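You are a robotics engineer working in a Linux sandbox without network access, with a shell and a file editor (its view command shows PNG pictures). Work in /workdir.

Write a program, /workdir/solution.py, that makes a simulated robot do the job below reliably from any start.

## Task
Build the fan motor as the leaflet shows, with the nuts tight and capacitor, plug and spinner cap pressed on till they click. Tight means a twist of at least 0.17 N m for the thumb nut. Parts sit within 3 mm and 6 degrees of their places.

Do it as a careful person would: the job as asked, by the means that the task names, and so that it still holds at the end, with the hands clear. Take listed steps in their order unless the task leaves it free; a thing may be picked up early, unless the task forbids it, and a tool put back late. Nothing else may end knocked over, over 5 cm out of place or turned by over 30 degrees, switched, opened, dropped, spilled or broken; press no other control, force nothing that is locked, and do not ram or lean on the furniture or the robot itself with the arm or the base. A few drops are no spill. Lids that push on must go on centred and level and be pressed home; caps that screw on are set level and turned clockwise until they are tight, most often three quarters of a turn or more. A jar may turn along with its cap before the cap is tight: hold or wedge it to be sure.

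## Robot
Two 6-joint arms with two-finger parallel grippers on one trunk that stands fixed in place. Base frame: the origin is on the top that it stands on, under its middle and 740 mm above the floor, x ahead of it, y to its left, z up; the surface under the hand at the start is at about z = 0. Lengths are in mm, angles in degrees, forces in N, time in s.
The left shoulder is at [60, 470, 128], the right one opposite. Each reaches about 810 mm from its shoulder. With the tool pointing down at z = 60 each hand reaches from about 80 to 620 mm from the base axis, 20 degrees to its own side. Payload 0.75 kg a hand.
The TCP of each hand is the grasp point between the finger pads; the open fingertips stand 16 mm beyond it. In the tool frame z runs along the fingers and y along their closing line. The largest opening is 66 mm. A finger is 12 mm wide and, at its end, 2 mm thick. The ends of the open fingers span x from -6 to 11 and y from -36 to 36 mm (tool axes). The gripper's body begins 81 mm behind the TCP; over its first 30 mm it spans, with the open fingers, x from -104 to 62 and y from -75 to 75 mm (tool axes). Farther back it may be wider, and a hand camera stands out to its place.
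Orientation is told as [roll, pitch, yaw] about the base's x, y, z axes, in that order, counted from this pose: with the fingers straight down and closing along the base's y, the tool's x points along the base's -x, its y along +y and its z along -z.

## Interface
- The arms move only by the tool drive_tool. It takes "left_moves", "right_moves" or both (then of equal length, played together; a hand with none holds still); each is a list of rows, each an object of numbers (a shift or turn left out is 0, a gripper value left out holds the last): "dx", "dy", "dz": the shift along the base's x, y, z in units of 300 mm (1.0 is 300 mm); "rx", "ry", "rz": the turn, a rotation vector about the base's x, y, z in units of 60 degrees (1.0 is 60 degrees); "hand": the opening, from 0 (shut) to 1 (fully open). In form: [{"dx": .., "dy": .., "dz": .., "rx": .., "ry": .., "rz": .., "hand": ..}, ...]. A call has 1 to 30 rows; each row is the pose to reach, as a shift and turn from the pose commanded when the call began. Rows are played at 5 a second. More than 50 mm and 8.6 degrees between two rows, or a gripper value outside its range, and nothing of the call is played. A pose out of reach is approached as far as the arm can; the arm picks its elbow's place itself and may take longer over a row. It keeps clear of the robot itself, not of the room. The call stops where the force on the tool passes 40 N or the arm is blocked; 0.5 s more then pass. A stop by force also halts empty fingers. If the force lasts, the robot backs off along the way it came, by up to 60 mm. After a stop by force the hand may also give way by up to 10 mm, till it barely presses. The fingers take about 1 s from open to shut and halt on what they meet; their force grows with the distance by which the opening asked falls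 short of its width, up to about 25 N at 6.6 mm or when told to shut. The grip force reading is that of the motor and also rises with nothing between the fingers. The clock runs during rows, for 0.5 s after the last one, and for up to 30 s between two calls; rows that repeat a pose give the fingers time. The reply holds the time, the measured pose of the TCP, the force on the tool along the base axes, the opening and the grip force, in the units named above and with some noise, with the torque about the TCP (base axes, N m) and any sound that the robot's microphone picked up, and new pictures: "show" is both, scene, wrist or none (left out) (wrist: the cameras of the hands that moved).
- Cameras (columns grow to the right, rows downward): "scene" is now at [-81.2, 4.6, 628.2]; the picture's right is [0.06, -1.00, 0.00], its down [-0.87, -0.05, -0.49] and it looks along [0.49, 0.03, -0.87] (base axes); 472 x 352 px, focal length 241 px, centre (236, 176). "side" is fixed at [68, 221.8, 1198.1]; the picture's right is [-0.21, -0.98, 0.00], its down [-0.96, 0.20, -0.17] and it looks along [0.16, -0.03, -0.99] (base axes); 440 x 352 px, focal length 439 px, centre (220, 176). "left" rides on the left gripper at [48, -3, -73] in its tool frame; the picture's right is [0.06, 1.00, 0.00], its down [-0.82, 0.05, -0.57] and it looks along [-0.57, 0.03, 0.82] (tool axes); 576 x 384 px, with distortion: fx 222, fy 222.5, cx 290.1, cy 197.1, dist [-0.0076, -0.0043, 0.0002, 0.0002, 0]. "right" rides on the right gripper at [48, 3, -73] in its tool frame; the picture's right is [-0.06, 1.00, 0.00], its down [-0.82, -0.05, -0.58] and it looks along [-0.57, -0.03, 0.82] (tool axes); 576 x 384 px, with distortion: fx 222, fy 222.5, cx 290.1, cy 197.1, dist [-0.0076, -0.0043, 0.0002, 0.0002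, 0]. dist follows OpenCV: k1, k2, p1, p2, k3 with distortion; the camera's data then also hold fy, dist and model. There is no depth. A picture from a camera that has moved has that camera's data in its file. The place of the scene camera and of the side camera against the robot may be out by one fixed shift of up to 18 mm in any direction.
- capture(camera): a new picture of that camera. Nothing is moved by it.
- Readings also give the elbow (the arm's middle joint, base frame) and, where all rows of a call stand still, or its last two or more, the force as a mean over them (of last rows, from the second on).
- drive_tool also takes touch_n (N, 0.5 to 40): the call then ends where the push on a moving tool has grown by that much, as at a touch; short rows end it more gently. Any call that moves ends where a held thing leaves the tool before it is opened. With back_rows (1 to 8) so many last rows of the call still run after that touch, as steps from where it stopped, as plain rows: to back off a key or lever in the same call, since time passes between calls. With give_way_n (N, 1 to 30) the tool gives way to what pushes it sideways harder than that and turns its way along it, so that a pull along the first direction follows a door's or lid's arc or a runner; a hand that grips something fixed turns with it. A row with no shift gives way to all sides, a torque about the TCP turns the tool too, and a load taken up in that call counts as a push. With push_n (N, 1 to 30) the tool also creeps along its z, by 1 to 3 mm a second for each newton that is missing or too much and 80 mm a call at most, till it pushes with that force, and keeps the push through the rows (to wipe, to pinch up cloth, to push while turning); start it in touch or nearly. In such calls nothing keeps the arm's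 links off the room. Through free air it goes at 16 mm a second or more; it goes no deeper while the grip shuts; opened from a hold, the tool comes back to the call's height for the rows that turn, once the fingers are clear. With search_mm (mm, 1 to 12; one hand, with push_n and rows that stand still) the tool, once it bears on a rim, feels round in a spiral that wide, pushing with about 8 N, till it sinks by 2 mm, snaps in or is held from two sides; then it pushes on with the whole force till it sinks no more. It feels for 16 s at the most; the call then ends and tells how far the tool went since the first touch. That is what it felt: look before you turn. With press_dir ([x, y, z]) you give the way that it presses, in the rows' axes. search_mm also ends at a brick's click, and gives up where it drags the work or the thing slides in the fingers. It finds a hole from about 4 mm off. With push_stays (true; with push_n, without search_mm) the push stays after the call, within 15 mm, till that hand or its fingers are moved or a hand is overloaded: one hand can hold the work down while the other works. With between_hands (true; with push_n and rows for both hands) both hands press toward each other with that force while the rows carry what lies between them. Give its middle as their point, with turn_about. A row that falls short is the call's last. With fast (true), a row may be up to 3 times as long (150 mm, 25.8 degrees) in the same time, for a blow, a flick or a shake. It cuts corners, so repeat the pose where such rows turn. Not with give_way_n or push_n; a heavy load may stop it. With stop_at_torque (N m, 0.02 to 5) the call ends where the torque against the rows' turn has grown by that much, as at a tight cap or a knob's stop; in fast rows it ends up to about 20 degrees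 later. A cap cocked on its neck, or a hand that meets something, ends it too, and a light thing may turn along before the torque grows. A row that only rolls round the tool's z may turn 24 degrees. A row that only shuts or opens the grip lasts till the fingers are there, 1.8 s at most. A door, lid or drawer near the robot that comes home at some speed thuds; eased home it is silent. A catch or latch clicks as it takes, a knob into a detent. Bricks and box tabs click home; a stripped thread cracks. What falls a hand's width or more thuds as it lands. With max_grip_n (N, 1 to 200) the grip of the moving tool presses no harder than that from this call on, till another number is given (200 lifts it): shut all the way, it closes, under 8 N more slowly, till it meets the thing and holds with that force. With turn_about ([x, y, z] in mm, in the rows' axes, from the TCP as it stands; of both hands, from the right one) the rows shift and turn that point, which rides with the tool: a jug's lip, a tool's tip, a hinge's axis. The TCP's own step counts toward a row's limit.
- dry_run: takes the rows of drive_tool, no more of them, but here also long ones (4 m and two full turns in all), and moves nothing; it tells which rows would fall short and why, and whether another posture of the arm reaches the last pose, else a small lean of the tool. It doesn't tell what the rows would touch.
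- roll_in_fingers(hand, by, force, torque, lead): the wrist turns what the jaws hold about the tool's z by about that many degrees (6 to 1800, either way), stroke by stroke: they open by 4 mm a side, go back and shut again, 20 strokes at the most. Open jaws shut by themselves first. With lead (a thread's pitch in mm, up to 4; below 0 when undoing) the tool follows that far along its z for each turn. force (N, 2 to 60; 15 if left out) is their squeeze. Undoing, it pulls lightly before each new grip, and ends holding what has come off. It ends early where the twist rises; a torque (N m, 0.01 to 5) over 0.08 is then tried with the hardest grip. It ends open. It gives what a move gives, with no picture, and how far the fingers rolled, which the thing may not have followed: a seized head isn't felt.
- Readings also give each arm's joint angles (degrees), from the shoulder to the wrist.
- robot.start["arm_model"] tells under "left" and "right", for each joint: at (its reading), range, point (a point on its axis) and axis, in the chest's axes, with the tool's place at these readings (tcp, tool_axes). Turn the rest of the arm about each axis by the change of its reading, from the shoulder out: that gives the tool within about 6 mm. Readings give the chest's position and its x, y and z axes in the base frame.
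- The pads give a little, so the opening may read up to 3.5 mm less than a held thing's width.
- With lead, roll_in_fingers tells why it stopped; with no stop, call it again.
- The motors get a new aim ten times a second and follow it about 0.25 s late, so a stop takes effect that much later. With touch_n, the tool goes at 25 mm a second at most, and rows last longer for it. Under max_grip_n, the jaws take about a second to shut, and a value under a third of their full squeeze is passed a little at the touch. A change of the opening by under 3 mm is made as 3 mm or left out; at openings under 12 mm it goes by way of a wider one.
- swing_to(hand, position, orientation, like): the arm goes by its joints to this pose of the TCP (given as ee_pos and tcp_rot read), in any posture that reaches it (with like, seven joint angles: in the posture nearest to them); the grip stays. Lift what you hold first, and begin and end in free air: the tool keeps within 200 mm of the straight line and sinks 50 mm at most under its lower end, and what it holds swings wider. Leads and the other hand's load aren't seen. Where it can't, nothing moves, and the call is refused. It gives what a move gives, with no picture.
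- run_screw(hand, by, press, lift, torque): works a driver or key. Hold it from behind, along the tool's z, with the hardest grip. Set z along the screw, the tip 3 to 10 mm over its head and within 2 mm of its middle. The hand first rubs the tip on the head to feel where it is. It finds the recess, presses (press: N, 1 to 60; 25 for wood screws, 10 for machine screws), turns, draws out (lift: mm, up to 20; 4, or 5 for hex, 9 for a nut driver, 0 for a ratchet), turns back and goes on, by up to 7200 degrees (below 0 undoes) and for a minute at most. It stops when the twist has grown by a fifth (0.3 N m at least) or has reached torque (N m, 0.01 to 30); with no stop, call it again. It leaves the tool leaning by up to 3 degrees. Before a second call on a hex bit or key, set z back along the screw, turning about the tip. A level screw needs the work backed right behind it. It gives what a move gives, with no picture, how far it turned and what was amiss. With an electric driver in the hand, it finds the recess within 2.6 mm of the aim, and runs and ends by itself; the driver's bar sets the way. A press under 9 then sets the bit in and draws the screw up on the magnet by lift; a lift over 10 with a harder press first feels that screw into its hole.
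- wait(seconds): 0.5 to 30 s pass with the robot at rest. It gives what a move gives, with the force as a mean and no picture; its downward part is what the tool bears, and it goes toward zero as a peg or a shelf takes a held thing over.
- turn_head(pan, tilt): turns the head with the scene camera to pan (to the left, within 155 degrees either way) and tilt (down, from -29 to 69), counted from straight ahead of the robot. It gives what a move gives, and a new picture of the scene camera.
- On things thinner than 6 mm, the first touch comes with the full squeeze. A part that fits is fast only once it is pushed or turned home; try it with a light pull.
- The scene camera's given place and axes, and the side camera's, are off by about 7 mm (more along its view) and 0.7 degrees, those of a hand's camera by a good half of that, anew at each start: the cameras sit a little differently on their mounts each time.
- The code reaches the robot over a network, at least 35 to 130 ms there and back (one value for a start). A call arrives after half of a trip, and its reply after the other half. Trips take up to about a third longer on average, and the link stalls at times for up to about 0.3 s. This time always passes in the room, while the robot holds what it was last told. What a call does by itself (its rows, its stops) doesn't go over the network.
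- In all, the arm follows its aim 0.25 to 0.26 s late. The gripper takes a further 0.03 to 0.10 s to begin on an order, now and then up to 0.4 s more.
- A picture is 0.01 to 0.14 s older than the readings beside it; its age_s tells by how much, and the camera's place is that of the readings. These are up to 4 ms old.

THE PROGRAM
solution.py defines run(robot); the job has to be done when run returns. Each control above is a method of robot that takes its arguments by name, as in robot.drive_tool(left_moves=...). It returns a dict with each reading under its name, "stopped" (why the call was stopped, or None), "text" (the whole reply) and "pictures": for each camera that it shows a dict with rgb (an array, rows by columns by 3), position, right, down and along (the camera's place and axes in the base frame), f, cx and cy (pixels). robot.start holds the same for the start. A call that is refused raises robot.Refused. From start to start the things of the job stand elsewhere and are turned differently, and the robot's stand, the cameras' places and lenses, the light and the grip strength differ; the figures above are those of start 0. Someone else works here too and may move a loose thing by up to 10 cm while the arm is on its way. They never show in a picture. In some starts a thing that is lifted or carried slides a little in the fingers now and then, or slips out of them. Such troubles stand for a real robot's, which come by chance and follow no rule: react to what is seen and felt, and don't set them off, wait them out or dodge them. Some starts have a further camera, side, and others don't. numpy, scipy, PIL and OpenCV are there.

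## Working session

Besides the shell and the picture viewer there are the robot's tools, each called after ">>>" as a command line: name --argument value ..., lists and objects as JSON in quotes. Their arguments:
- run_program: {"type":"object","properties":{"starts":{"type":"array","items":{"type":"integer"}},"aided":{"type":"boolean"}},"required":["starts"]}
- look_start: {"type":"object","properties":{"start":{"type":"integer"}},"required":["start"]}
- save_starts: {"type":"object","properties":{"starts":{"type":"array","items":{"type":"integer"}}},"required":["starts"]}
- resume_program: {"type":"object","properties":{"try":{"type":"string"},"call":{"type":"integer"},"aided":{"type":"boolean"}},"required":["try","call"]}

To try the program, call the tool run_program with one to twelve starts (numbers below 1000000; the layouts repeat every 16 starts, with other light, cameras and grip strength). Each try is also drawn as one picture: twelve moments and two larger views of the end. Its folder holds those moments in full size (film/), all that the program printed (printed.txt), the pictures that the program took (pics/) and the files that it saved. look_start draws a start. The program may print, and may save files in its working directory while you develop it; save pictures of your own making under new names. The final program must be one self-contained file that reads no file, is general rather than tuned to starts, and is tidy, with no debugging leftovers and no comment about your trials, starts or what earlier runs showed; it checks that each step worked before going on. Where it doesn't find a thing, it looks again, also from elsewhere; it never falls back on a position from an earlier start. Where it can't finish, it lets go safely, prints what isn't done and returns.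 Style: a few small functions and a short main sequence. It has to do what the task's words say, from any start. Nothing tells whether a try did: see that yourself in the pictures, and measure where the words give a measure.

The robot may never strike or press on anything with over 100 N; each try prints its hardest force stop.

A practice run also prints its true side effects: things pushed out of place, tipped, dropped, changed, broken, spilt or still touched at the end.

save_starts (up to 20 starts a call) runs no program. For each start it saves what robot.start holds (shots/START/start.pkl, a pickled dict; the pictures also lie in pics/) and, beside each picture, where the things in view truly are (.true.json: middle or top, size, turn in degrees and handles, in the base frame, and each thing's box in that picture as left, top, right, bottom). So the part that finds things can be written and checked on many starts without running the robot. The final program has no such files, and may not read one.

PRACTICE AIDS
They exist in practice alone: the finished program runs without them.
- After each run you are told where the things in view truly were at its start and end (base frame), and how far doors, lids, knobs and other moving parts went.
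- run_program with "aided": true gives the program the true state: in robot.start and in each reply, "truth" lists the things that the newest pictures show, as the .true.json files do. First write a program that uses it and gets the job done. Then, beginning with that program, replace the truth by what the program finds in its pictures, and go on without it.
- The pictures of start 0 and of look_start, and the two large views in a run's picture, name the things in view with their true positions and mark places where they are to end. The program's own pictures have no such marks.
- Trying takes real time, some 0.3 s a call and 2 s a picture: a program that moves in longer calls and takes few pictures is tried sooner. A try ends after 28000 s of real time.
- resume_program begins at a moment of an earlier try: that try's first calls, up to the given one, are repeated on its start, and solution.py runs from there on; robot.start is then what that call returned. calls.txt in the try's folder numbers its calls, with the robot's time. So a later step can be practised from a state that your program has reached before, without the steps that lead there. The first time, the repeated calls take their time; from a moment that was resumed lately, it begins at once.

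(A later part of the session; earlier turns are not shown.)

```bash
cd /workdir && cat src/h_plan.py src/i_bench.py
```

```text
# ---------------------------------------------------------------- grips, and room for the hand

TIP = 16
PADS = np.array([3.25, 0, 12.0])
APPROACH = 36
SPARE_OPENING = 10
YAWS = np.array([turn(Z, yaw) for yaw in range(0, 360, 30)])
MAST = Solid(tube(0, 34, 0, 700, 'black'), 50), np.eye(4)

Grips = collections.namedtuple('Grips', 'holds widths leans halfway costs')


def pinch(height, width, depths, heading=0, radius=0, cost=0.0, leans=(0, 143)):
    """Grips on a point of a thing, closing along its y turned by a heading. The fingertips go by each of the depths
    beyond the point, and the hand leans from the thing's axis by so many degrees at least and at most."""
    point = turn(Z, heading) @ shift(0, radius, height)
    return [(point @ turn(Y, lean) @ half @ FINGERS_DOWN @ shift(-PADS[0], 0, depth - TIP), width, abs(lean),
             35 < abs(lean) < 55, cost + 0.4 * n) for lean in np.arange(-180, 180, 7.5) if leans[0] <= abs(lean) <= leans[1]
            for half in QUARTERS[::2] for n, depth in enumerate(depths)]


def endwise(length, depth):
    """Grips on both ends of a thing that lies on its side."""
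    return [(turn(Z, angle) @ shift(z=length / 2) @ turn(X, 90) @ half @ FINGERS_DOWN @ shift(-PADS[0], 0, depth - TIP), length, 90, False, 2.0)
            for angle in range(0, 360, 15) for half in QUARTERS[::2]]


def grips(*pinches):
    return Grips(*map(np.array, zip(*itertools.chain(*pinches))))


POLE_GRIPS = grips(*[pinch(height, 13.2, (depth,), 90, leans=leans) for height, depth, leans in
                     ((44.5, 3, (0, 25)), (46, 3, (30, 60)), (46, -4, (65, 90)), (5, -4, (90, 115)), (5, 2, (120, 143)))],
                   pinch(44.5, 27.6, (3, -1), cost=0.5), endwise(51, 3))
GRIPS = {
    BEARING: grips(pinch(6.5, 30, (1.6,), leans=(0, 30)), pinch(5, 30, (2.5, 1), leans=(35, 90)), endwise(9, 3)),
    YOKE: grips(pinch(17, 27.2, (8,), -45, 53.6, leans=(0, 30))),
    RED_POLE: POLE_GRIPS,
    YELLOW_POLE: POLE_GRIPS,
    ROTOR: grips(pinch(128, 8, (8,), leans=(0, 30)), pinch(34, 41.6, (6,), cost=1, leans=(45, 90))),
    SPACER: grips(pinch(7, 18, (3, 1)), endwise(14, 4)),
    SHIELD: grips(pinch(32, 39.8, (6,), leans=(0, 15))),
    NUT: grips(pinch(9.5, 23, (3.5, 1)), endwise(14.6, 4)),
    PLUG: grips(pinch(20, 24, (4, 1, -1.5), 90), pinch(20, 11.6, (4,), cost=0.3), endwise(28, 4)),
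    CAPACITOR: grips(pinch(21, 38, (5, 2, 0), 90), pinch(21, 15.6, (5,), cost=0.3), endwise(30, 4)),
    COLLAR: grips(pinch(5.5, 22, (2.8, 1)), endwise(10, 4)),
    IMPELLER: grips(pinch(22, 42, (4.5,), -105, leans=(0, 15))),
    CAP: grips(pinch(8, 26, (4, 1)), endwise(23, 5)),
}


def hand_shape():
    """Points on the hand, each with the way it goes as the hand opens, in groups. Each group comes with the margins
    in mm, to the side and below, from those that it must keep to those that it had better keep."""
    def spaced(corners, step=8):
        lines = [np.linspace(a, b, int(np.linalg.norm(a - b, axis=-1).max() / step) + 2) for a, b in zip(corners, corners[1:])]
        return np.concatenate([line[:-1] for line in lines] + [corners[-1:]])

    def shell(*spans):
        points = np.array(list(itertools.product(*(np.linspace(a, b, (b - a) // 13 + 2) for a, b in spans))))
        return points[np.isin(points[:, 0], spans[0]) | np.isin(points[:, 1], spans[1]) | (points[:, 2] == spans[2][1])]

    loops = [loop for corners in finger_corners(0.01) for loop in spaced(corners.reshape(-1, 4, 3))]
    fingers = np.concatenate([spaced(np.r_[loop, loop[:1]], 8 if loop[0, 2] < -10 else 4)[:-1] for loop in loops])
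    ways, low = np.sign(fingers) * Y / 2, fingers[:, 2] > -10
    body = np.concatenate([shell((-38, 30), (-75, 75), (-110, -81)), shell((-105, -38), (-27, 27), (-145, -88)),
                           shell((30, 62), (-14, 14), (-110, -66)), *[ring(50, z, 10) for z in (-160, -200, -240)]])
    return [(((-1.5, -2.5), (0, -1.2), (1.5, 0.7), (3, 0.7), (6, 0.7)), fingers[low], ways[low]),
            (((0, -1), (1.5, 1), (3, 1.5), (6, 2), (12, 3)), fingers[~low], ways[~low]),
            (((3, -1), (6, 2), (9, 4.5), (12, 8), (24, 13)), body, 0 * body)]


HAND = hand_shape()


def costs(arm, tools, openings, relief):
    """How awkward each of these tool poses is; infinite where it is out of reach or the hand has no room."""
    shape = tools.shape[:-2]
    tools, openings = tools.reshape(-1, 4, 4), np.broadcast_to(openings, shape).ravel()
    total = np.where((tools[:, 2, 2] < -0.5) & (np.abs(tools[:, 2, 1]) < 0.5), 1 + tools[:, 2, 2] + 2 * np.abs(tools[:, 2, 1]), np.inf)
    fine = np.flatnonzero(np.isfinite(total))
    if len(fine):
        joints, spare = arm.solve(tools[fine])
        spare = np.minimum(spare, arm.solve(tools[fine] @ shift(z=-APPROACH))[1])
        total[fine] += np.where(spare < 2, np.inf, (14 - spare).clip(0) / 10)
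        total[fine] += np.abs(joints - arm.joints).max(axis=1) / 400 + np.abs(joints[:, 3]) / 200
    for shunned in arm.shunned:
        total += 3 * (np.linalg.norm((tools - shunned)[:, :3] * [80, 80, 80, 1], axis=(1, 2)) < 45)
    for margins, points, ways in HAND:
        fine = np.flatnonzero(np.isfinite(total))
        for chunk in np.array_split(fine, len(fine) // 400 + 1):
            spots = apply(np.float32(tools[chunk]), np.float32(points + ways * openings[chunk, None, None]))
            cells = relief.cells(spots)
            for (aside, below), cost in zip(margins, (np.inf, 15, 4, 0.6, 0.25)):
                total[chunk[np.any(relief.grown(aside)[cells] + below > spots[..., 2], axis=-1)]] += cost
    return total.reshape(shape)


def roomy(arm, tool, openings, relief):
    """The widest of these openings that isn't awkward at a tool pose."""
    openings = np.minimum(openings, 66)
    return openings[np.argmin(costs(arm, np.array([tool] * len(openings)), openings, relief) - openings / 60)]


def via(arm, end, height, pull):
    """The highest tool pose within reach, up to a height, over a spot so many mm nearer the shoulder than a pose."""
    inward = pull * unit((arm.shoulder - end[:3, 3]) * [1, 1, 0])
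    rungs = np.array([shift(*inward + up * Z) @ end for up in np.linspace(max(height - end[2, 3], 0), 0, 12)] + [end])
    joints, spare = arm.solve(rungs)
    fine = (spare > 0) & (np.abs(joints[:, 5] - joints[-1, 5]) < 90)
    return rungs[fine.argmax()] if fine.any() else end


def route(arm, goal, relief, floor):
    """Joint angles along a short way to a tool pose that keeps the hand and its load clear of things, and that
    crosses the table no lower than the floor. Near the mast it may swing out round it."""
    points = np.concatenate([points + ways * arm.gap for _, points, ways in HAND]
                            + ([apply(arm.load.at, arm.load.kind.hull)] if arm.load else []))
    ends, best = (arm.tool, goal), (np.inf, None)
    swings = (0, 10, 22) if max(arm.joints[0], arm.solve(goal)[0][0]) > 78 else (0,)
    for detour, height, pull, swing in sorted((height + 2 * pull + 6 * swing, height, pull, swing) for height in range(0, 360, 30)
                                              for pull in (0, 30, 90) for swing in swings):
        if detour / 100 > best[0] or 0 < height <= min(end[2, 3] for end in ends):
            continue
        first, second = (via(arm, end, height, pull) for end in ends)
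        up, joints = arm.line(first, arm.joints), arm.solve(second)[0]
        count = int(max(np.abs(joints - up[-1]).max() / 5, np.linalg.norm(first - second) / 15, swing)) + 2
        across = np.linspace(up[-1], joints, count)
        across[:, 0] -= swing * np.sin(np.linspace(0, np.pi, count))
        path = up + list(across) + arm.line(goal, joints)
        spots = apply(np.array([arm.chain(angles)[0] for angles in path]), points)
        cost = detour / 100 + sum(weight * np.any(relief.under(spots, margin) + margin > spots[..., 2], axis=1).sum()
                                  for margin, weight in ((0, 30), (6, 3), (13.5, 0.5)))
        if np.linalg.norm((ends[0] - goal)[:2, 3]) > 40:
            too_low = (floor - spots[len(up):len(up) + count, :, 2].min(axis=1)).clip(0)
            cost += too_low.max() / 50 + too_low.mean() / 20
        best = min(best, (cost, path), key=lambda pair: pair[0])
    return best[1]


def resting(kind):
    """The poses in which a kind of thing can be set down with its middle over the origin; the upright ones first."""
    alike = kind.alike[::ROUND // 2] if kind.round else kind.alike
    turned = [rest @ same for rest in kind.rests for same in alike]
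    poses = [shift(*-apply(at, kind.middle)[:2], -apply(at, kind.hull)[:, 2].min()) @ at for at in turned]
    return np.array(poses), np.arange(len(poses)) < len(alike)


def free_spots(arms, relief, radius, near):
    """Poses on flat tops with room for a thing of this radius that these arms reach, and what each costs."""
    flat = (relief.heights < 12.5) & (cv2.dilate(relief.heights, None) == cv2.erode(relief.heights, None))
    grid = np.mgrid[110:440:6, -150:440:6, :1].reshape(3, -1).T * 1.0
    room = cv2.distanceTransform(np.uint8(flat), cv2.DIST_L2, 5)[relief.cells(grid)] * relief.CELL - radius
    cost = np.where(room > 3, (45 - room).clip(0) / 20, np.inf) + np.linalg.norm(grid - near, axis=1) / 300
    cost += sum(relief.under(grid, margin) > 95 for margin in (60, 110))
    for arm in arms:
        reach = np.linalg.norm((grid - arm.shoulder)[:, :2], axis=1)
        cost += ((reach - 520).clip(0) / 50) ** 2 + (260 - reach).clip(0) / 30
    chosen = []
    while len(chosen) < 10 and np.isfinite(cost.min()):
        spot = grid[cost.argmin()]
        chosen.append((shift(*spot[:2], relief.under(spot)), cost.min()))
        cost[np.linalg.norm(grid - spot, axis=1) < 35] = np.inf
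    if not chosen:
        raise Unfinished('there is no free spot to put a part down')
    return map(np.array, zip(*chosen))


# ---------------------------------------------------------------- the bench and what lies on it

def hand_pose(x, y, z, yaw=0, tilt=0):
    return shift(x, y, z) @ turn(Z, yaw) @ turn(Y, -tilt) @ FINGERS_DOWN


PARKED = {'left': hand_pose(250, 420, 260, -20), 'right': hand_pose(250, -400, 260, 20)}
OVERVIEW = {
    'left': ((310, 170, 220, 0, 5), (310, 30, 210, 0, 10), (160, 20, 210, 0, 0), (240, 90, 210, -90, 10),
             (290, 230, 210, -90, 20), (330, 190, 210, -180, 0), (280, 90, 210, 80, 0), (150, 170, 220, 0, -10),
             (260, 340, 220, 0, -5), (330, 500, 220, 0, 0)),
    'right': ((320, -260, 220, 0, 5), (150, -220, 220, 0, -10), (300, -200, 210, -80, 0), (300, -60, 210, 0, 10),
              (230, 20, 210, 45, 25), (270, 30, 210, 85, 25), (320, -50, 210, 130, 15)),
}
SURE, LIKELY = 0.6, 0.48
TABLE = (30, -480), (640, 720)
LOOKS = np.array([turn(Y, tilt) @ FINGERS_DOWN @ shift(-8, 0, -away) for away in (85, 130, 190) for tilt in (0, 20, -20)])

# The paints that give some kinds away, and the inner and outer radius of the ring that these paints fill.
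LARGE_KINDS = (((IMPELLER,), ('blue',), 0, 86), ((YOKE,), ('iron', 'black', 'grey'), 39, 54),
               ((SHIELD,), ('grey', 'steel', 'white'), 45, 54), ((ROTOR,), ('steel', 'grey', 'iron'), 0, 21))
SMALL_KINDS = (((RED_POLE, YELLOW_POLE), ('red', 'copper'), 0, 12), ((YELLOW_POLE, NUT, SPACER), ('brass', 'yellow'), 0, 9),
               ((BEARING, PLUG, CAP, CAPACITOR, COLLAR), ('white', 'grey', 'steel', 'black', 'iron'), 0, 15))


class Bench:
    """The two arms, and what is known of the table: fixed things, built-in parts, loose parts and other clutter."""

    def __init__(self, robot, needed):
        self.left, self.right = self.arms = Arm(robot, 'left'), Arm(robot, 'right')
        self.needed, self.working = collections.Counter(needed), self.left
        self.fixed, self.leaflets, self.built, self.loose, self.lost = {}, [], [], [], []
        self.clutter, self.bumps = 160, 0

    def things(self, but=None):
        return [*self.fixed.items(), *[(part.kind, part.at) for part in self.leaflets + self.built + self.loose if part is not but]]

    def near(self, spot, but=None):
        """The known things close enough to a spot to hide it or show behind it."""
        return [(kind, at) for kind, at in self.things(but) if np.linalg.norm((at[:3, 3] - spot)[:2]) < kind.radius + 70]

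    def relief(self, but=None):
        """What the hand keeps clear of; a lost part may still be where it was."""
        lost = [(part.kind, part.at) for part in self.lost if part.kind in self.missing()]
        return Relief([MAST] + self.things(but) + lost, self.clutter)

    def ground(self):
        return Relief([*self.fixed.items(), *[(part.kind, part.at) for part in self.built]])

    def missing(self):
        return self.needed - collections.Counter(part.kind for part in self.loose + self.built + [arm.load for arm in self.arms] if part)

    def go(self, arm, goal, **options):
        """Takes a hand to a pose over whatever is in the way, or may have been put there; the other hand makes room."""
        if arm is not self.working:
            self.go(self.working, PARKED[self.working.side])
            self.working = arm
        tallest = max(kind.corners[:, 2].max() for kind in [RED_POLE, *self.missing(), *[part.kind for part in self.loose]])
        if arm.drive(route(arm, goal, self.relief(), tallest + 25 + 50 * min(self.bumps, 2)), **options):
            self.bumps += 1
            arm.move(shift(z=30) @ arm.tool)
            raise Mishap('the hand met something on its way')
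        if np.linalg.norm((arm.tool - goal)[:3, 3]) > 60:
            arm.shunned.append(goal)
            raise Mishap('the arm could not get past the robot itself')

    def look(self, arm, goal, **options):
        self.go(arm, goal, show='wrist', **options)
        return seen_by(arm)

    def look_at(self, spot, views):
        """A close view of a spot, from another side than the views that there are."""
        relief, choices = self.relief(), []
        tools = shift(*spot + 12 * Z) @ YAWS[:, None] @ LOOKS
        rays = apply(tools.reshape(-1, 4, 4), self.left.mount[:3, 3]) - (spot + 12 * Z)
        sight = spot + 12 * Z + rays[:, None] * np.linspace(0.15, 0.8, 14)[:, None]
        cost = np.linalg.norm(rays, axis=1) / 60 + 2 * np.any(relief.under(sight) > sight[..., 2].clip(70), axis=1)
        cost += 3 * (relief.under(tools[..., :3, 3], 75) > tools[..., 2, 3] - 2 * TIP).ravel()
        for view in close_views(views, spot):
            cost += 3 * (1 - np.linalg.norm(unit(rays) - unit(view.at[:3, 3] - spot), axis=1) / 0.45).clip(0)
        for arm in self.arms:
            total = cost + costs(arm, tools @ shift(z=10), 66, relief).ravel() + 1.5 * (arm is not self.working)
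            choices.append((total.min(), arm, tools.reshape(-1, 4, 4)[total.argmin()]))
        total, arm, tool = min(choices, key=lambda choice: choice[0])
        return [self.look(arm, tool, opening=66)] if np.isfinite(total) else []

    def look_closer(self, spots, views):
        """More views, till each spot shows in two close ones."""
        views, waiting = list(views), [spot for spot in spots for _ in range(2)]
        while waiting:
            arm = self.working
            spot = waiting.pop(np.argmin([np.linalg.norm(spot - arm.tool[:3, 3]) + 900 * (arm.sign * spot[1] < -40) for spot in waiting]))
            if len(close_views(views, spot)) < 2:
                views += self.look_at(spot, views)
        return views

    def overview(self):
        """Views of the whole table, from a little elsewhere each time."""
        views, aside = [], shift(*RANDOM.uniform(-20, 20, 2) * bool(self.fixed), 30 * bool(self.built))
        for arm in sorted(self.arms, key=lambda arm: arm.sign):
            views += [self.look(arm, aside @ hand_pose(*place), opening=66) for place in OVERVIEW[arm.side]]
            arm.white = np.median([view.table for view in views if view.arm is arm], axis=0)
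        for view in views:
            view.table = view.table_colour(view.arm.white)
        return views

    def survey(self):
        """Looks the whole table over for the parts that are missing or in doubt."""
        views = self.overview()
        if not self.fixed:
            self.fixed = Calibration(self.arms, views).places
            self.leaflets = [Part(LEAFLET, at) for at in Hints(views, self.things(), (340, -800), TABLE[1], 4).leaflets()]
        self.loose = [part for part in self.loose if part.quality > SURE]
        hints = Hints(views, self.things(), *TABLE)
        self.take_stock(hints, views, LARGE_KINDS)
        self.clutter = hints.heights()
        spots = itertools.islice(hints.spots(self.missing_paints(), 0, 12), self.missing().total() + 6)
        views = self.look_closer(spots, views)
        hints = Hints(views, self.things(), *TABLE)
        self.take_stock(hints, views, LARGE_KINDS + SMALL_KINDS)
        self.clutter = hints.heights()

    def take_inventory(self):
        """Surveys the table till all parts are known, as one may be moved meanwhile; doubtful ones get another look."""
        for _ in range(3):
            self.survey()
            for part in [part for part in self.loose if part.quality < SURE]:
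                self.loose.remove(part)
                self.search(part)
            log('INVENTORY', len(self.loose), 'missing', [kind.name for kind in self.missing()])
            if not self.missing():
                return

    def search(self, lost):
        """Looks for a part that has gone missing: on the motor if it last was there, then farther and farther around."""
        spot, views, ground = lost.middle * [1, 1, 0], [], self.ground()
        self.lost = [Part(lost.kind, ground.settle(lost.kind, lost.at))]
        if ground.under(spot, 9) > 22:
            views = self.look_closer([self.lost[0].middle], [])
            seen = [track(lost.kind, view, at, stiffness(3, 5), self.near(spot)) for view in views for at in (lost.at, self.lost[0].at)]
            log('  on the motor', np.array([part.quality for part in seen]))
            self.loose += sorted((part for part in seen if part.quality > SURE - 0.05), key=lambda part: part.quality)[-1:]
        for radius, count in ((0, 1), (85, 4), (175, 6)):
            if self.missing():
                for at in YAWS[::len(YAWS) // count]:
                    views += self.look_at(spot + radius * at[:3, 0], views)
                bounds = np.clip(spot[:2] + np.outer([-1, 1], max(radius, 60) + 90), (-120, TABLE[0][1]), TABLE[1])
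                hints = Hints(views, self.things(), *bounds)
                views = self.look_closer(itertools.islice(hints.spots(self.missing_paints(), 0, 12), 2 + count // 6), views)
                self.take_stock(Hints(views, self.things(), *bounds), views, LARGE_KINDS + SMALL_KINDS)

    def missing_paints(self):
        return {paint for kinds, paints, _, _ in LARGE_KINDS + SMALL_KINDS if set(kinds) & set(self.missing()) for paint in paints}

    def take_stock(self, hints, views, groups):
        """Adds the missing parts of these groups that the views show."""
        ground, leaflets = self.ground(), Relief([(part.kind, part.at) for part in self.leaflets])
        for part in self.loose:
            hints.forget(part.kind, part.at)
        found = []
        for kinds, *marks in groups:
            wanted = collections.Counter({kind: self.missing()[kind] for kind in kinds})
            for spot in itertools.islice(hints.spots(*marks), wanted.total() + 6):
                if not +wanted:
                    break
                parts = [part for part in recognise(kinds, views, spot, ground, self.near(spot))
                         if part.quality > LIKELY and leaflets.under(part.middle) < 30]
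                log('  spot', spot[:2], *[f'{p.kind.name} q {p.quality:.2f} ev {p.evidence:.0f} {p.middle.round()} t{angle_between(p.at[:3, 2], Z):.0f};' for p in parts[:2]])
                if parts and (parts[0].quality > SURE + 0.05 or any(map(parts[0].overlaps, found))):
                    hints.forget(parts[0].kind, parts[0].at)
                    wanted[parts[0].kind] -= parts[0].quality > SURE
                found += parts
        found = [part for part in found if all(part.evidence > 0.75 * other.evidence for other in found if part.overlaps(other))]
        for part in sorted(found, key=lambda part: -part.quality - np.log(abs(part.evidence))):
            if self.missing()[part.kind] and not any(map(part.overlaps, self.loose)):
                self.loose.append(part)
                hints.forget(part.kind, part.at)


def seen_by(arm):
    pictures = arm.reply['pictures'] or arm.robot.capture(camera=arm.side)['pictures']
    return View(arm, pictures[arm.side])


def close_views(views, spot):
    near = [view for view in views if np.linalg.norm(view.at[:3, 3] - spot) < 235 and view.shows(spot + 15 * DIRECTIONS[70::5]).all()]
    return best_views(near, spot, 15, 2) if near else []
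```

```bash
cd /workdir && cat src/j_handle.py
```

```text
# ---------------------------------------------------------------- picking up and putting down

SPARE_OPENINGS = np.array([SPARE_OPENING, 15, 22])


def swung(degrees, slide=0):
    """In the tool's axes, a turn about the line between the finger pads, and a slide along the fingers."""
    return shift(*PADS + slide * Z) @ turn(Y, degrees) @ shift(*-PADS)


def pick_costs(arm, kind, at, relief):
    """What it costs to take a part with each of its grips, and the pose, among those that look alike, to take it at."""
    grips = GRIPS[kind]
    table = costs(arm, (at @ kind.alike)[:, None] @ grips.holds, grips.widths + SPARE_OPENING, relief)
    strain = kind.mass * (max(np.linalg.norm((apply(at, kind.middle) - arm.shoulder)[:2]) - 560, 0) / 22) ** 2
    return table.min(axis=0) + grips.costs + strain, at @ kind.alike[table.argmin(axis=0)]


def best_put(bench, arm, kind, holds, widths, extras, relief, near):
    """The best way to set a part down for the left hand from one of these holds, each with its extra cost: the
    whole cost, the hold's number and the part's pose. If it is laid on its side, standing it up is part of the cost."""
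    def best(places, onward):
        table = costs(arm, places[:, None] @ holds, widths + SPARE_OPENING, relief) + onward[:, None] + extras
        place, hold = np.unravel_index(table.argmin(), table.shape)
        return table.min(), hold, places[place]

    rests, upright = resting(kind)
    spots, onward = free_spots({arm, bench.left}, relief, np.linalg.norm(apply(rests[0], kind.hull)[:, :2], axis=1).max(), near)
    places, onward = (spots[:, None] @ YAWS).reshape(-1, 1, 4, 4) @ rests, onward.repeat(len(YAWS))[:, None]
    stood = best(places[:, upright].reshape(-1, 4, 4), onward.repeat(upright.sum()))
    grips = Grips(*(column[GRIPS[kind].halfway] for column in GRIPS[kind]))
    if stood[0] < extras.min() + 5.5 or not len(grips.holds):
        return stood
    tables = np.array([costs(other, places[:, :, None] @ grips.holds, grips.widths + SPARE_OPENING, relief) for other in bench.arms])
    standing = (tables + onward[..., None])[:, :, upright].min(axis=(1, 2), keepdims=True) + grips.costs
    onward = onward + 4 + (tables + standing).min(axis=(0, 3))
    kept = np.isfinite(onward) & ~upright & (relief.settle(kind, places)[..., 2, 3] < places[..., 2, 3] + 0.5)
    return min(stood, best(places[kept], onward[kept]), key=lambda put: put[0]) if kept.any() else stood


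def refit(bench, part, view):
    """Updates a loose part from a close view; a part that doesn't show there is lost."""
    def tracked(at):
        rested = ground.settle(part.kind, at, 2 * part.leans)
        prior = stiffness((3, 3, mm), (degrees, degrees, 6), lever=at[:3, :3] @ part.kind.middle)
        return track(part.kind, view, rested if abs((rested - at)[2, 3]) < 3.5 else at, prior, bench.near(part.middle, part))

    ground, (mm, degrees) = bench.ground(), (1, 3) if part.leans else (0.5, 0.5)
    seen, *twins = [tracked(part.at @ twin) for twin in [np.eye(4), *part.kind.twins]]
    log('   refit', part.kind.name, 'q %.2f' % seen.quality, np.array([twin.quality for twin in twins]), difference(seen.at, part.at) * DEG)
    dump(view, [(part.kind, seen.at)], 'refit')
    twin = max(twins, key=lambda twin: twin.quality, default=seen)
    if twin.quality > max(seen.quality + 0.12, LIKELY):
        part.at = twin.at
        raise Mishap(f'the {part.kind.name} lies the other way round')
    if seen.quality < (0.2 if np.linalg.norm(seen.middle - part.middle) < 4 else 0.42):
        bench.loose.remove(part)
        raise Mishap(f'the {part.kind.name} is no longer where it was', part)
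    part.at = seen.at


def check_hold(bench, arm, view):
    """Measures how the part lies in the fingers, where it may have swung or slid: a little or, failing that, far.
    The rotor, when it is seen along its shaft, shows too little of its depth and must be tried at many angles."""
    load, endwise = arm.load, arm.load.kind is ROTOR and arm.gap < 15
    expected, slides = view.tool @ load.at, (0, -3.5, 3.5, -7, 7)
    prior = stiffness((1.5, 0.4, 0.1 if endwise else 1), (3, 5, 1.5), view.tool, apply(view.tool, PADS) - expected[:3, 3])
    foot = apply(expected, load.kind.hull)[:, 2].min()
    others = view.hand[:2] + [(kind, at) for kind, at in bench.near(expected[:3, 3]) if apply(at, kind.hull)[:, 2].max() > foot]
    stages = (((np.arange(-12, 13, 1.5), (0,)), ((0, -6, 6), (6, -6, -12, -20))) if endwise else
              (((0, -10, 10), slides), ((-22, 22, -36, 36), slides)))
    fits = []
    for odds, stage in zip((1, 0.85), stages):
        for degrees, slide in itertools.product(*stage):
            fitted = fit(load.kind, [view], view.tool @ swung(degrees, slide) @ load.at, prior, others, masked=False)
            fits.append((odds * fitted.share * np.sqrt(fitted.length) * (1 - min(0.2, degrees ** 2 / 700 + abs(slide) / 20)), fitted))
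        best = max(fits, key=lambda pair: pair[0])[1]
        if best.share > 0.3:
            break
    log('   hold', load.kind.name, 'gap %.1f len %.0f' % (arm.gap, best.length), np.array([best.share]), difference(inverse(view.tool) @ best.at, load.at) * DEG, off_truth(apply(best.at, load.kind.middle)))
    dump(view, [(load.kind, best.at)], 'hold', others)
    if best.share > 0.2:
        load.at = inverse(view.tool) @ best.at


def pick(bench, arm, part, hold, width):
    """Takes a loose part, with the tool at a pose given in the part's axes, and lifts it."""
    opening = roomy(arm, part.at @ hold, width + SPARE_OPENINGS, bench.relief(but=part))
    for _ in range(3):
        before = part.middle
        refit(bench, part, bench.look(arm, part.at @ hold @ shift(z=-APPROACH), opening=opening))
        if np.linalg.norm(part.middle - before) < 4:
            break
    goal = part.at @ hold
    if not arm.feel(goal):
        arm.trim(goal, PADS, 0.9)
    log('   at grip', difference(inverse(goal) @ arm.tool, np.eye(4)) * DEG, 'push', arm.push)
    if np.linalg.norm((arm.tool - goal)[:3, 3]) < 4:
        arm.grip(0)
    log('   gripped gap %.1f (width %.1f) force %.1f' % (arm.gap, width, arm.reply[arm.side + '_finger_force']))
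    if not 0.82 * width - 4 < arm.gap < width + 2:
        arm.shunned.append(goal)
        let_go(arm, opening)
        bench.loose.remove(part)
        raise Mishap(f'the fingers missed the {part.kind.name}', part)
    bench.loose.remove(part)
    at = inverse(arm.tool) @ part.at
    arm.load, arm.held_gap, arm.fetched_from = Part(part.kind, shift(y=-apply(at @ hold, PADS)[1]) @ at), arm.gap, part.at
    arm.move(shift(z=35) @ arm.tool, speed=60, show='wrist')
    check_hold(bench, arm, seen_by(arm))


def let_go(arm, opening):
    """Opens the hand and draws it back; gives the view from there."""
    arm.load = None
    arm.grip(max(opening, arm.gap))
    arm.move(arm.tool @ shift(z=-APPROACH), speed=70, show='wrist')
    return seen_by(arm)


def put_down(bench, arm):
    """Sets the part in a hand down on a free spot that the left hand reaches, or else where it came from. It may
    come down a little askew, and right itself."""
    load, width, relief, askew = arm.load, arm.gap + 2, bench.relief(), np.array([0, -3, 3, -6, 6])
    holds = np.array([inverse(load.at) @ swung(degrees) for degrees in askew])
    cost, best, place = best_put(bench, arm, load.kind, holds, width, np.abs(askew) * (0.3 + load.kind.mass), relief, arm.tool[:3, 3] * [1, 1, 0])
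    place = place if np.isfinite(cost) else arm.fetched_from
    log('  put', load.kind.name, 'cost', cost, 'at', place[:3, 3], 'axis', place[:3, 2])
    set_down(bench, arm, place, swung(askew[best]), roomy(arm, place @ holds[best], width + SPARE_OPENINGS, relief))


def set_down(bench, arm, place, swing, opening):
    load = arm.load
    check_hold(bench, arm, bench.look(arm, shift(z=18) @ place @ inverse(load.at) @ swing))
    goal = place @ inverse(load.at) @ swing
    arm.move(shift(z=5) @ goal, speed=50)
    for _ in range(2):
        arm.touch(shift(z=-8) @ goal, 6, 12)
        if (arm.tool - goal)[2, 3] < 3:
            break
    log('   down', difference(arm.tool @ load.at, place) * DEG, 'push', arm.push)
    part = Part(load.kind, shift(*(apply(arm.tool, load.middle) - apply(place, load.kind.middle))[:2]) @ place)
    bench.loose.append(part)
    refit(bench, part, let_go(arm, opening))


# A plan gives its cost, the arm, the part, the pose to take it at, the grip, and whether it can then go straight in.
Plan = collections.namedtuple('Plan', 'cost arm part at grip direct')


def moving_plans(bench, part, relief):
    """For each arm, the best way to take a part and set it down elsewhere."""
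    grips = GRIPS[part.kind]
    for arm in bench.arms:
        picking, poses = pick_costs(arm, part.kind, part.at, relief)
        some = np.union1d(np.argsort(picking)[:40], np.flatnonzero(grips.halfway | (grips.leans > 125)))
        some = some[np.isfinite(picking[some])]
        if len(some):
            cost, best, _ = best_put(bench, arm, part.kind, grips.holds[some], grips.widths[some], picking[some], relief, part.middle * [1, 1, 0])
            yield Plan(3 + cost, arm, part, poses[some[best]], some[best], False)


def best_plan(bench, parts, fitting):
    """The best way to get one of these parts nearer its place, given what it costs to fit it with each grip."""
    plans, reliefs = [], [bench.relief(but=part) for part in parts]
    for part, relief in zip(parts, reliefs):
        picking, poses = pick_costs(bench.left, part.kind, part.at, relief)
        best = np.argmin(picking + fitting)
        plans.append(Plan(picking[best] + fitting[best], bench.left, part, poses[best], best, True))
    for part, relief in zip(parts, reliefs):
        if min(plan.cost for plan in plans) > 4 + 2 * (len(plans) > len(parts)):
            plans += moving_plans(bench, part, relief)
    log(' plans', np.array([plan.cost for plan in plans]))
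    return min(plans, key=lambda plan: plan.cost)


def carry_out(bench, plan):
    grips, plan.part.at = GRIPS[plan.part.kind], plan.at
    log(' plan', plan.part.kind.name, plan.part.middle, 'direct' if plan.direct else 'move', plan.arm.side, 'cost %.1f lean %.0f width %.0f tool tilt %.0f' % (plan.cost, grips.leans[plan.grip], grips.widths[plan.grip], angle_between((plan.at @ grips.holds[plan.grip])[:3, 2], -Z)))
    pick(bench, plan.arm, plan.part, grips.holds[plan.grip], grips.widths[plan.grip])
    if not plan.direct:
        put_down(bench, plan.arm)


def fetch(bench, kind, place, lean):
    """Gets a part into the left hand, held so that it can go to its place with the hand leaning no more than so
    many degrees. A part that is out of reach or lies on its side is first set down nearer or upright."""
    grips = GRIPS[kind]
    fitting = costs(bench.left, (place @ kind.alike)[:, None] @ grips.holds, grips.widths + 7, bench.relief()).min(axis=0)
    fitting = np.where(grips.leans <= lean, fitting + grips.leans / 12, np.inf)
    log(' fitting', fitting.min(), grips.leans[fitting.argmin()], grips.widths[fitting.argmin()], grips.costs[fitting.argmin()])
    if not np.isfinite(fitting.min()):
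        raise Unfinished(f'the hand has no room to fit the {kind.name}')
    for _ in range(5):
        if not any(part.kind is kind for part in bench.loose):
            bench.take_inventory()
        parts = [part for part in bench.loose if part.kind is kind]
        if not parts:
            raise Unfinished(f'no {kind.name} was found')
        parts = [part for part in parts if part.overlaps(Part(kind, place))] or parts
        plan = best_plan(bench, parts, fitting - fitting.min())
        if not np.isfinite(plan.cost):
            bench.loose.remove(plan.part)
            raise Mishap(f'the hand has no room to take the {kind.name}', plan.part)
        carry_out(bench, plan)
        if plan.direct:
            return
    raise Mishap(f'the {kind.name} could not be brought within reach')
```

```bash
cd /workdir && cat src/k_build.py src/l_finish.py
```

```text
# ---------------------------------------------------------------- bringing a part to its place

# A step gives the part, its place on the base, the built-in part that guides it, how far above its place it meets
# rims, below what height it counts as in, and how far the hand may lean.
Step = collections.namedtuple('Step', 'kind place guide rims slack lean', defaults=(3, 15))
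STEPS = [
    Step(BEARING, shift(z=24.1), None, [4], 5.5, 0),
    Step(YOKE, shift(z=40.1), None, [67.9]),
    *[Step(kind, turn(Z, angle) @ shift(32.6, 0, 28.6), YOKE, [37.5, 26.1], lean=8)
      for kind, angle in ((RED_POLE, 90), (RED_POLE, 270), (YELLOW_POLE, 0), (YELLOW_POLE, 180))],
    Step(ROTOR, shift(z=24.1), BEARING, [42, 28.8, 9], 4.5),
    Step(SPACER, shift(z=70.1), ROTOR, [96, 46.6]),
    Step(BEARING, shift(z=84.1), ROTOR, [82, 32.6]),
    Step(SHIELD, shift(z=66.1), None, [41.9], 2),
    *[Step(NUT, quarter @ shift(STUD, STUD, 97.2), None, [10.8], 7.5, 8) for quarter in QUARTERS],
    Step(PLUG, shift(0, 85, 24.1), None, [9], 3.5, 8),
    Step(CAPACITOR, shift(0, -85, 24.1), None, [8.5], 3.5, 8),
    Step(COLLAR, shift(z=116.7), None, [49.4]),
    Step(IMPELLER, shift(z=126.7), None, [39.4]),
    Step(CAP, shift(z=154.2), None, [11.9], 7, 8),
]
CLICKING = PLUG, CAPACITOR, CAP
# Where to try a part, along the tool's x and y from where its place is seen. The camera is least sure along x.
PECKS = ((0, 0), (-1.1, 0), (1.1, 0), (-0.5, 0.8), (-0.5, -0.8), (-2, 0), (0, 0), (2, 0), (0.5, 1.2), (0.5, -1.2))


def drift(bench, view):
    """The small move that takes the motor from where it is kept to where this view shows it."""
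    base = bench.fixed[BASE]
    others = [(kind, at) for kind, at in view.hand + bench.near(base[:3, 3]) if kind is not BASE]
    fitted = fit(BASE, [view], base, stiffness(0.7, 0.18, lever=view.at[:3, 3] - base[:3, 3]), others)
    log('   base share %.2f len %.0f' % (fitted.share, fitted.length), difference(fitted.at, base) * DEG)
    dump(view, [(BASE, fitted.at)], 'base', others)
    return fitted.at @ inverse(base)


def beside(bench, part, view, moved):
    """What may hide a built-in part in a view that shows the motor moved by so much."""
    return view.hand + [(kind, moved @ at) for kind, at in bench.near(part.middle, part)]


def place_of(bench, step):
    """Where a step's part belongs, going by how its guide sits."""
    guide = next((part for part in bench.built if part.kind is step.guide), None)
    if not guide:
        return bench.fixed[BASE] @ step.place
    nominal = bench.fixed[BASE] @ next(other.place for other in STEPS if other.kind is step.guide)
    leaning = onto(Z, guide.at[:3, 2]) if step.guide is ROTOR else np.eye(4)
    foot = np.r_[guide.at[:2, 3], nominal[2, 3]]
    return shift(*foot) @ leaning @ shift(*-nominal[:3, 3]) @ bench.fixed[BASE] @ step.place


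def over(arm, place, height):
    """The tool's pose that has the part in the hand so far above a place."""
    return place @ shift(z=height) @ inverse(arm.load.at)


def height_over(arm, place):
    return (inverse(place) @ arm.tool @ arm.load.at)[2, 3]


def sight(bench, step, view):
    """Measures the hold, the motor and the guide in one view, and gives the step's place as that view has it."""
    check_hold(bench, bench.left, view)
    moved = drift(bench, view)
    for guide in [part for part in bench.built if part.kind is step.guide is not BEARING]:
        seen = fit(guide.kind, [view], moved @ guide.at, stiffness(0.3, 0.4), beside(bench, guide, view, moved))
        log('   guide', guide.kind.name, 'share %.2f len %.0f' % (seen.share, seen.length), difference(seen.at, moved @ guide.at) * DEG, 'lean %.1f' % angle_between(seen.at[:3, 2], moved[:3, 2]), off_truth(apply(seen.at, guide.kind.middle)))
        dump(view, [(guide.kind, seen.at)], 'guide', beside(bench, guide, view, moved))
        guide.at = inverse(moved) @ seen.at
    return moved @ place_of(bench, step)


def aim(bench, step):
    """Brings the part in the left hand over its place, turned as suits the arm best, and gives that place."""
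    arm, place, height = bench.left, place_of(bench, step), max(step.rims[0], 78 * (step.kind is SHIELD)) + 12
    tools = place @ step.kind.alike @ inverse(arm.load.at)
    spare = arm.solve(shift(z=height + 3) @ tools)[1]
    awkward = costs(arm, tools, arm.gap + 8, bench.relief()).clip(0, 50) + (10 - spare).clip(0) / 5 + 20 * tools[:, 2, 2]
    arm.load.at = arm.load.at @ inverse(step.kind.alike[awkward.argmin()])
    for _ in range(3):
        goal = over(arm, place, height)
        place = sight(bench, step, bench.look(arm, goal))
        if np.linalg.norm((over(arm, place, height) - goal)[:3, 3]) < 2:
            break
    return place


def dip(arm, place, rim):
    """Lowers the part in the hand a little past a rim by the shoulder alone, whose moves scatter least and press
    lightly. Tells whether the part got past."""
    ready = arm.chain(arm.dipped(arm.solve(over(arm, place, rim))[0], -3))[0]
    if not arm.feel(ready):
        arm.trim(ready, arm.load.at[:3, 3], 0.45)
        log('  over rim', rim, off_place(arm, place))
        arm.drive([arm.dipped(arm.joints, height_over(arm, place) - rim + 7)], 10, True)
    log('  dipped', rim, off_place(arm, place))
    return height_over(arm, place) < rim - 2


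def wedge(arm, place, rim, relief):
    """Gets a box past the rim of a socket that is barely wider. Tilted, it dips in with one corner and slides into
    the socket's corner, where it stays while it comes upright. Tells whether that corner stopped it."""
    def tilted(ways, aside, height, rise=2.6):
        corner, (x, y) = shift(*half * ways), rise * ways / (2 * half)
        return over(arm, place @ shift(*aside * ways, height) @ nudged(corner, [0, 0, 0, -y, x, 0]) @ inverse(corner), 0)

    half, corners = arm.load.kind.corners[:, :2].max(axis=0), rectangle(-1, 1, -1, 1)
    ways = corners[costs(arm, np.array([tilted(ways, 0, rim) for ways in corners]), arm.gap, relief).argmin()]
    ready = arm.chain(arm.dipped(arm.solve(tilted(ways, -2, rim))[0], -3))[0]
    if arm.feel(ready):
        return False
    arm.trim(ready, arm.load.at[:3, 3], 0.7)
    log('  over rim', ways, (inverse(place)[:3, :3] @ (apply(arm.tool, arm.load.at[:3, 3]) - apply(ready, arm.load.at[:3, 3]))))
    slid = np.array([tilted(ways, 3.4, rim - 5.5, rise) for rise in np.linspace(2.6, 0, 6)])
    arm.drive([arm.dipped(arm.joints, 8), *arm.solve(slid)[0]], 10, True)
    log('  wedged', rim, off_place(arm, place))
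    return np.max((inverse(place) @ arm.tool @ arm.load.at)[:2, 3] * ways) < 2.3


def press(arm, goal, forces):
    """Pushes toward a tool pose, harder each time, till something clicks."""
    for force in forces:
        if not arm.clicked:
            arm.touch(goal, force, 8)
            log('  pressed', force, 'short by %.1f' % (arm.tool - goal)[2, 3], 'push', arm.push, arm.reply.get('heard'))


def sink(arm, place, slack):
    """Lowers the part in the hand along its guide, till it is in or stops twice in one place."""
    last = np.inf
    while slack < height_over(arm, place) < last - 1.5:
        aside, last = (inverse(place) @ arm.tool @ arm.load.at)[:2, 3], height_over(arm, place)
        arm.touch(over(arm, place @ shift(*aside * 0.6), -6), 8, 15)
        log('  sunk', off_place(arm, place))


def lower(bench, step):
    """Lowers the part in the left hand to its place, as far as it goes once it is past the rims. Where it bears on
    a rim, it is lifted and tried again a little aside."""
    arm, place, rims, boxy = bench.left, aim(bench, step), step.rims, step.kind in (PLUG, CAPACITOR)
    for peck in PECKS:
        aside = shift(*arm.tool[:2, :2] @ peck) @ place
        if all(wedge(arm, aside, rim, bench.relief()) if boxy else dip(arm, aside, rim) for rim in rims):
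            sink(arm, aside, step.slack)
            press(arm, over(arm, aside, -12), (14, 19) * (step.kind in CLICKING))
        height = height_over(arm, place)
        rims = [rim for rim in step.rims if rim < height + 5]
        log(' PECK', step.kind.name, peck, 'height %.1f' % height, 'IN' if height < step.slack or not rims or (boxy and arm.clicked) else 'blocked %.1f' % (height - rims[0]))
        if height < step.slack or not rims or (boxy and arm.clicked):
            return
        arm.move(shift(z=max(rims[0] - height, 0) + 7) @ arm.tool, speed=30, show='wrist')
        place = sight(bench, step, seen_by(arm))
    arm.move(shift(z=step.rims[0] + 15 - height_over(arm, place)) @ arm.tool, speed=40)
    raise Mishap(f'the {step.kind.name} would not go in')


# ---------------------------------------------------------------- making a part sit

def fingertips_at(tool, spot, middle=PADS[0]):
    """A tool pose, shifted so that its fingertips come to a spot."""
    return shift(*spot - apply(tool, np.array([middle, 0, TIP]))) @ tool


def tamp(arm, part, place, hold, width):
    """Pushes a part down with the fingertips, above where they held it. Gives its height over its place as felt."""
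    top = np.r_[apply(hold, PADS)[:2], part.kind.corners[:, 2].max()]
    above = fingertips_at(arm.tool, apply(part.at, top + 5 * Z))
    home = shift(z=apply(place, top)[2] - apply(part.at, top + 5 * Z)[2]) @ above
    arm.grip(2 if part.kind in (ROTOR, CAP) else max(width - 7, 12.5 * (part.kind is SPACER)))
    if not arm.feel(above):
        arm.trim(above, PADS, 0.6)
    press(arm, shift(z=-10) @ home, (22, 30) if part.kind in CLICKING else (6, 6))
    log('  TAMPED %.1f' % (arm.tool - home)[2, 3])
    return (arm.tool - home)[2, 3]


def square_up(bench, place):
    """Closes the fingers on a bearing that lies on the rim of its seat, across their last grip, to centre it."""
    arm = bench.left
    tools = np.array([fingertips_at(place @ quarter @ FINGERS_DOWN, apply(place, 6 * Z)) for quarter in QUARTERS])
    goal = tools[np.argmin(costs(arm, tools, 40, bench.relief()).clip(0, 50) + 60 * np.abs(tools[:, :, 1] @ arm.tool[:, 1]).round())]
    goal = drift(bench, bench.look(arm, goal @ shift(z=-APPROACH), opening=40)) @ goal
    if not arm.feel(goal):
        arm.trim(goal, PADS, 0.35)
        arm.grip(27)
    log('  SQUARED', difference(inverse(goal) @ arm.tool, np.eye(4)) * DEG, 'gap %.1f' % arm.gap)


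def round_nut(arm, place, height):
    """The tool's pose, turned as it is, with the fingertips beside a nut and so far above its foot."""
    return fingertips_at(onto(arm.tool[:3, 2], -place[:3, 2]) @ arm.tool, apply(place, height * Z), 0.5)


def take_nut(arm, place, angle, height, opening):
    """Takes a new hold on a nut, with the wrist at an angle. The hand rolls high, where it clears the rotor's shaft."""
    arm.grip(33)
    arm.trim(round_nut(arm, place, 10), PADS, 2.5)
    arm.roll(angle)
    arm.trim(round_nut(arm, place, height), PADS, 0.8)
    arm.grip(opening)
    log('   gripped', (arm.tool - round_nut(arm, place, height))[:3, 3], 'gap %.1f force %.1f' % (arm.gap, arm.reply['left_finger_force']), arm.reply['left_wrist_torque'], arm.reply['left_ft_force'])


def tighten(arm, place):
    """Twists a nut with a deep, hard grip across the way to the shaft; tells whether it came tight."""
    x, y = (inverse(place) @ arm.tool)[:2, 0]
    take_nut(arm, place, (arm.joints[5] - np.degrees(np.arctan2(y, x)) + 160) % 180 - 90, 6, 0)
    tight = arm.roll(arm.joints[5] - 45, 10, stop_at_torque=0.19) and 'torque' in arm.reply['stopped']
    log('  ROLLED slow', apply(inverse(place) @ arm.tool, [0.5, 0, TIP]), 'roll %.1f gap %.1f' % (arm.joints[5], arm.gap), arm.reply['left_wrist_torque'], arm.reply['left_ft_force'], arm.reply.get('heard'), off_truth(apply(place, NUT.middle)))
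    if tight:
        arm.roll(arm.joints[5] - 16, 10, stop_at_torque=0.27)
        log('  ROLLED more', apply(inverse(place) @ arm.tool, [0.5, 0, TIP]), 'roll %.1f gap %.1f' % (arm.joints[5], arm.gap), arm.reply['left_wrist_torque'], arm.reply['left_ft_force'], arm.reply.get('heard'), off_truth(apply(place, NUT.middle)))
    return tight


def screw_on(arm, place):
    """Runs a nut down its stud in long strokes of the wrist with a light grip; tells whether it came tight."""
    arm.grip(33)
    arm.roll(160)
    if arm.feel(round_nut(arm, place, 10)):
        return False
    for _ in range(10):
        take_nut(arm, place, 160, 10, 18.7)
        down = arm.roll(-160, stop_at_torque=0.08)
        log('  ROLLED fast', apply(inverse(place) @ arm.tool, [0.5, 0, TIP]), 'roll %.1f gap %.1f' % (arm.joints[5], arm.gap), arm.reply['left_wrist_torque'], arm.reply['left_ft_force'], arm.reply.get('heard'), off_truth(apply(place, NUT.middle)))
        if down and (tighten(arm, place) or tighten(arm, place)):
            return True
    return False


def misfit(part, place):
    """How far a part is from its place: mm to the side, mm in height, and degrees of tilt. It can hardly be too low."""
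    x, y, z = (inverse(place) @ part.at)[:3, 3]
    return np.array([np.hypot(x, y), max(z, -z / 2), angle_between(part.at[:3, 2], place[:3, 2])])


def sits(part, place):
    return part.quality > 0.4 and all(misfit(part, place) < (2, 2.5, 4.5))


def inspect(bench, step, view, height):
    """A step's part as a view shows it, at its place or hung up above it, and how that view has the motor moved.
    A part that is threaded on the shaft or a stud can only be off in height."""
    moved, place, threaded = drift(bench, view), place_of(bench, step), step.place[2, 3] > 70
    others, place = beside(bench, Part(step.kind, place), view, moved), moved @ place
    seated = stiffness((0.4, 0.4, 3), (0.7, 0.7, 5)) if threaded or step.kind is ROTOR else stiffness((2, 2, 0.3), 4)
    parts = [track(step.kind, view, place, seated, others, 1.5, 4)]
    if not sits(parts[0], place) or height > 3:
        for z in (height, *step.rims):
            parts.append(track(step.kind, view, place @ shift(z=z), seated if threaded else stiffness((2, 2, 1.5), 5), others))
    part = max(parts, key=lambda part: part.quality + 0.05 * (part is parts[0]))
    log(' SEEN', step.kind.name, 'released at %.1f' % height, np.array([p.quality for p in parts]), difference(inverse(place) @ part.at, np.eye(4)) * DEG, 'sits' if sits(part, place) else 'OFF', off_truth(part.middle))
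    dump(view, [(step.kind, part.at)], 'built', others)
    return part, moved


def finish(bench, step, hold, width):
    """Lets go of a part that is at its place, and works on it till it is seen to sit there and is fast if it has
    to be, or is heard or felt to, where that is surer. A part that won't is left as a loose one."""
    arm, kind, place = bench.left, step.kind, place_of(bench, step)
    opening = roomy(arm, place @ hold, width + np.array([5, 9, 14]), bench.relief())
    height = (inverse(place) @ arm.tool @ inverse(hold))[2, 3]
    felt, fast = False, kind not in (NUT, *CLICKING)
    for tries in range(4, -1, -1):
        part, moved = inspect(bench, step, let_go(arm, opening), height)
        kept = Part(kind, inverse(moved) @ part.at, part.quality)
        if felt or (arm.clicked and kind in CLICKING) or (fast and sits(kept, place)):
            bench.built.append(kept if sits(kept, place) else Part(kind, place))
            return
        if not tries or part.quality < 0.4 or (height < -5 and kind is not ROTOR) or any(misfit(kept, place) > (5, 100, 14)):
            break
        with contextlib.suppress(Mishap):
            if kind is NUT:
                fast, height = screw_on(arm, moved @ place), 0
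            elif step is STEPS[0]:
                square_up(bench, place)
            else:
                height = tamp(arm, part, moved @ place, hold, width)
                felt, fast = kind is ROTOR and abs(height) < 3, kind not in CLICKING or (height < 2 and tries < 3)
    if kept.quality > LIKELY:
        bench.loose.append(kept)
    raise Mishap(f'the {kind.name} does not sit fast in its place', None if kept in bench.loose else Part(kind, place))


def resume(bench, step, part):
    """Goes on with a part that is found at its place already, with the fingers round it as if they had put it there."""
    arm, grips, place = bench.left, GRIPS[step.kind], place_of(bench, step)
    holds = step.kind.alike[:, None] @ grips.holds
    table = costs(arm, place @ holds, grips.widths + 7, bench.relief(but=part)) + np.where(grips.leans <= step.lean, grips.leans, 99)
    best = np.unravel_index(table.argmin(), table.shape)
    goal = shift(*part.at[:3, 3] - place[:3, 3]) @ place @ holds[best]
    bench.go(arm, goal @ shift(z=-APPROACH), opening=grips.widths[best[1]] + 7)
    arm.feel(goal)
    bench.loose.remove(part)
    finish(bench, step, holds[best], grips.widths[best[1]])


def build(bench, step):
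    arm, place = bench.left, place_of(bench, step)
    arm.clicked = False
    for part in bench.loose:
        part.at = max(part.at @ part.kind.alike, key=lambda at: at[2, 2].round())
        if part.kind is step.kind and all(misfit(part, place) < (2, step.slack, 4.5)):
            return resume(bench, step, part)
    fetch(bench, step.kind, place, step.lean)
    part, width, arm.clicked = arm.load, arm.gap + 2, False
    try:
        lower(bench, step)
    except Mishap as mishap:
        log('  mishap', mishap)
        if arm.load or not mishap.lost.overlaps(Part(part.kind, place)):
            raise
    finish(bench, step, inverse(part.at), width)


# ---------------------------------------------------------------- the job

def prepare(bench, number):
    """Before a step, moves away the parts that the motor would be in the way of by the time they are needed."""
    base = bench.fixed[BASE]
    for part in [part for part in bench.loose if np.linalg.norm((part.middle - base[:3, 3])[:2]) < 170 and part.kind.radius < 40]:
        needed = max(n for n, step in enumerate(STEPS) if step.kind is part.kind)
        relief = bench.relief(but=part)
        reliefs = [relief, Relief([(step.kind, base @ step.place) for step in STEPS[number:needed]], relief.heights)]
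        now, later = (min(pick_costs(arm, part.kind, part.at, heights)[0].min() for arm in bench.arms) for heights in reliefs)
        if later > now + 3.5:
            plan = min(moving_plans(bench, part, relief), key=lambda plan: plan.cost)
            if np.isfinite(plan.cost):
                carry_out(bench, plan)


def empty_hands(bench):
    for arm in bench.arms:
        if arm.load:
            put_down(bench, arm)


def persist(bench, job, *arguments, tries=9):
    """Does a job. After a mishap it empties the hands, looks for what went missing and begins again."""
    mishap = None
    for _ in range(tries):
        try:
            if mishap and mishap.lost:
                bench.search(mishap.lost)
            empty_hands(bench)
            return job(bench, *arguments)
        except Mishap as latest:
            log('MISHAP', latest, latest.lost and latest.lost.middle)
            mishap = latest
    raise Unfinished(str(mishap))


def clear_away(bench):
    bench.go(bench.working, PARKED[bench.working.side])
```

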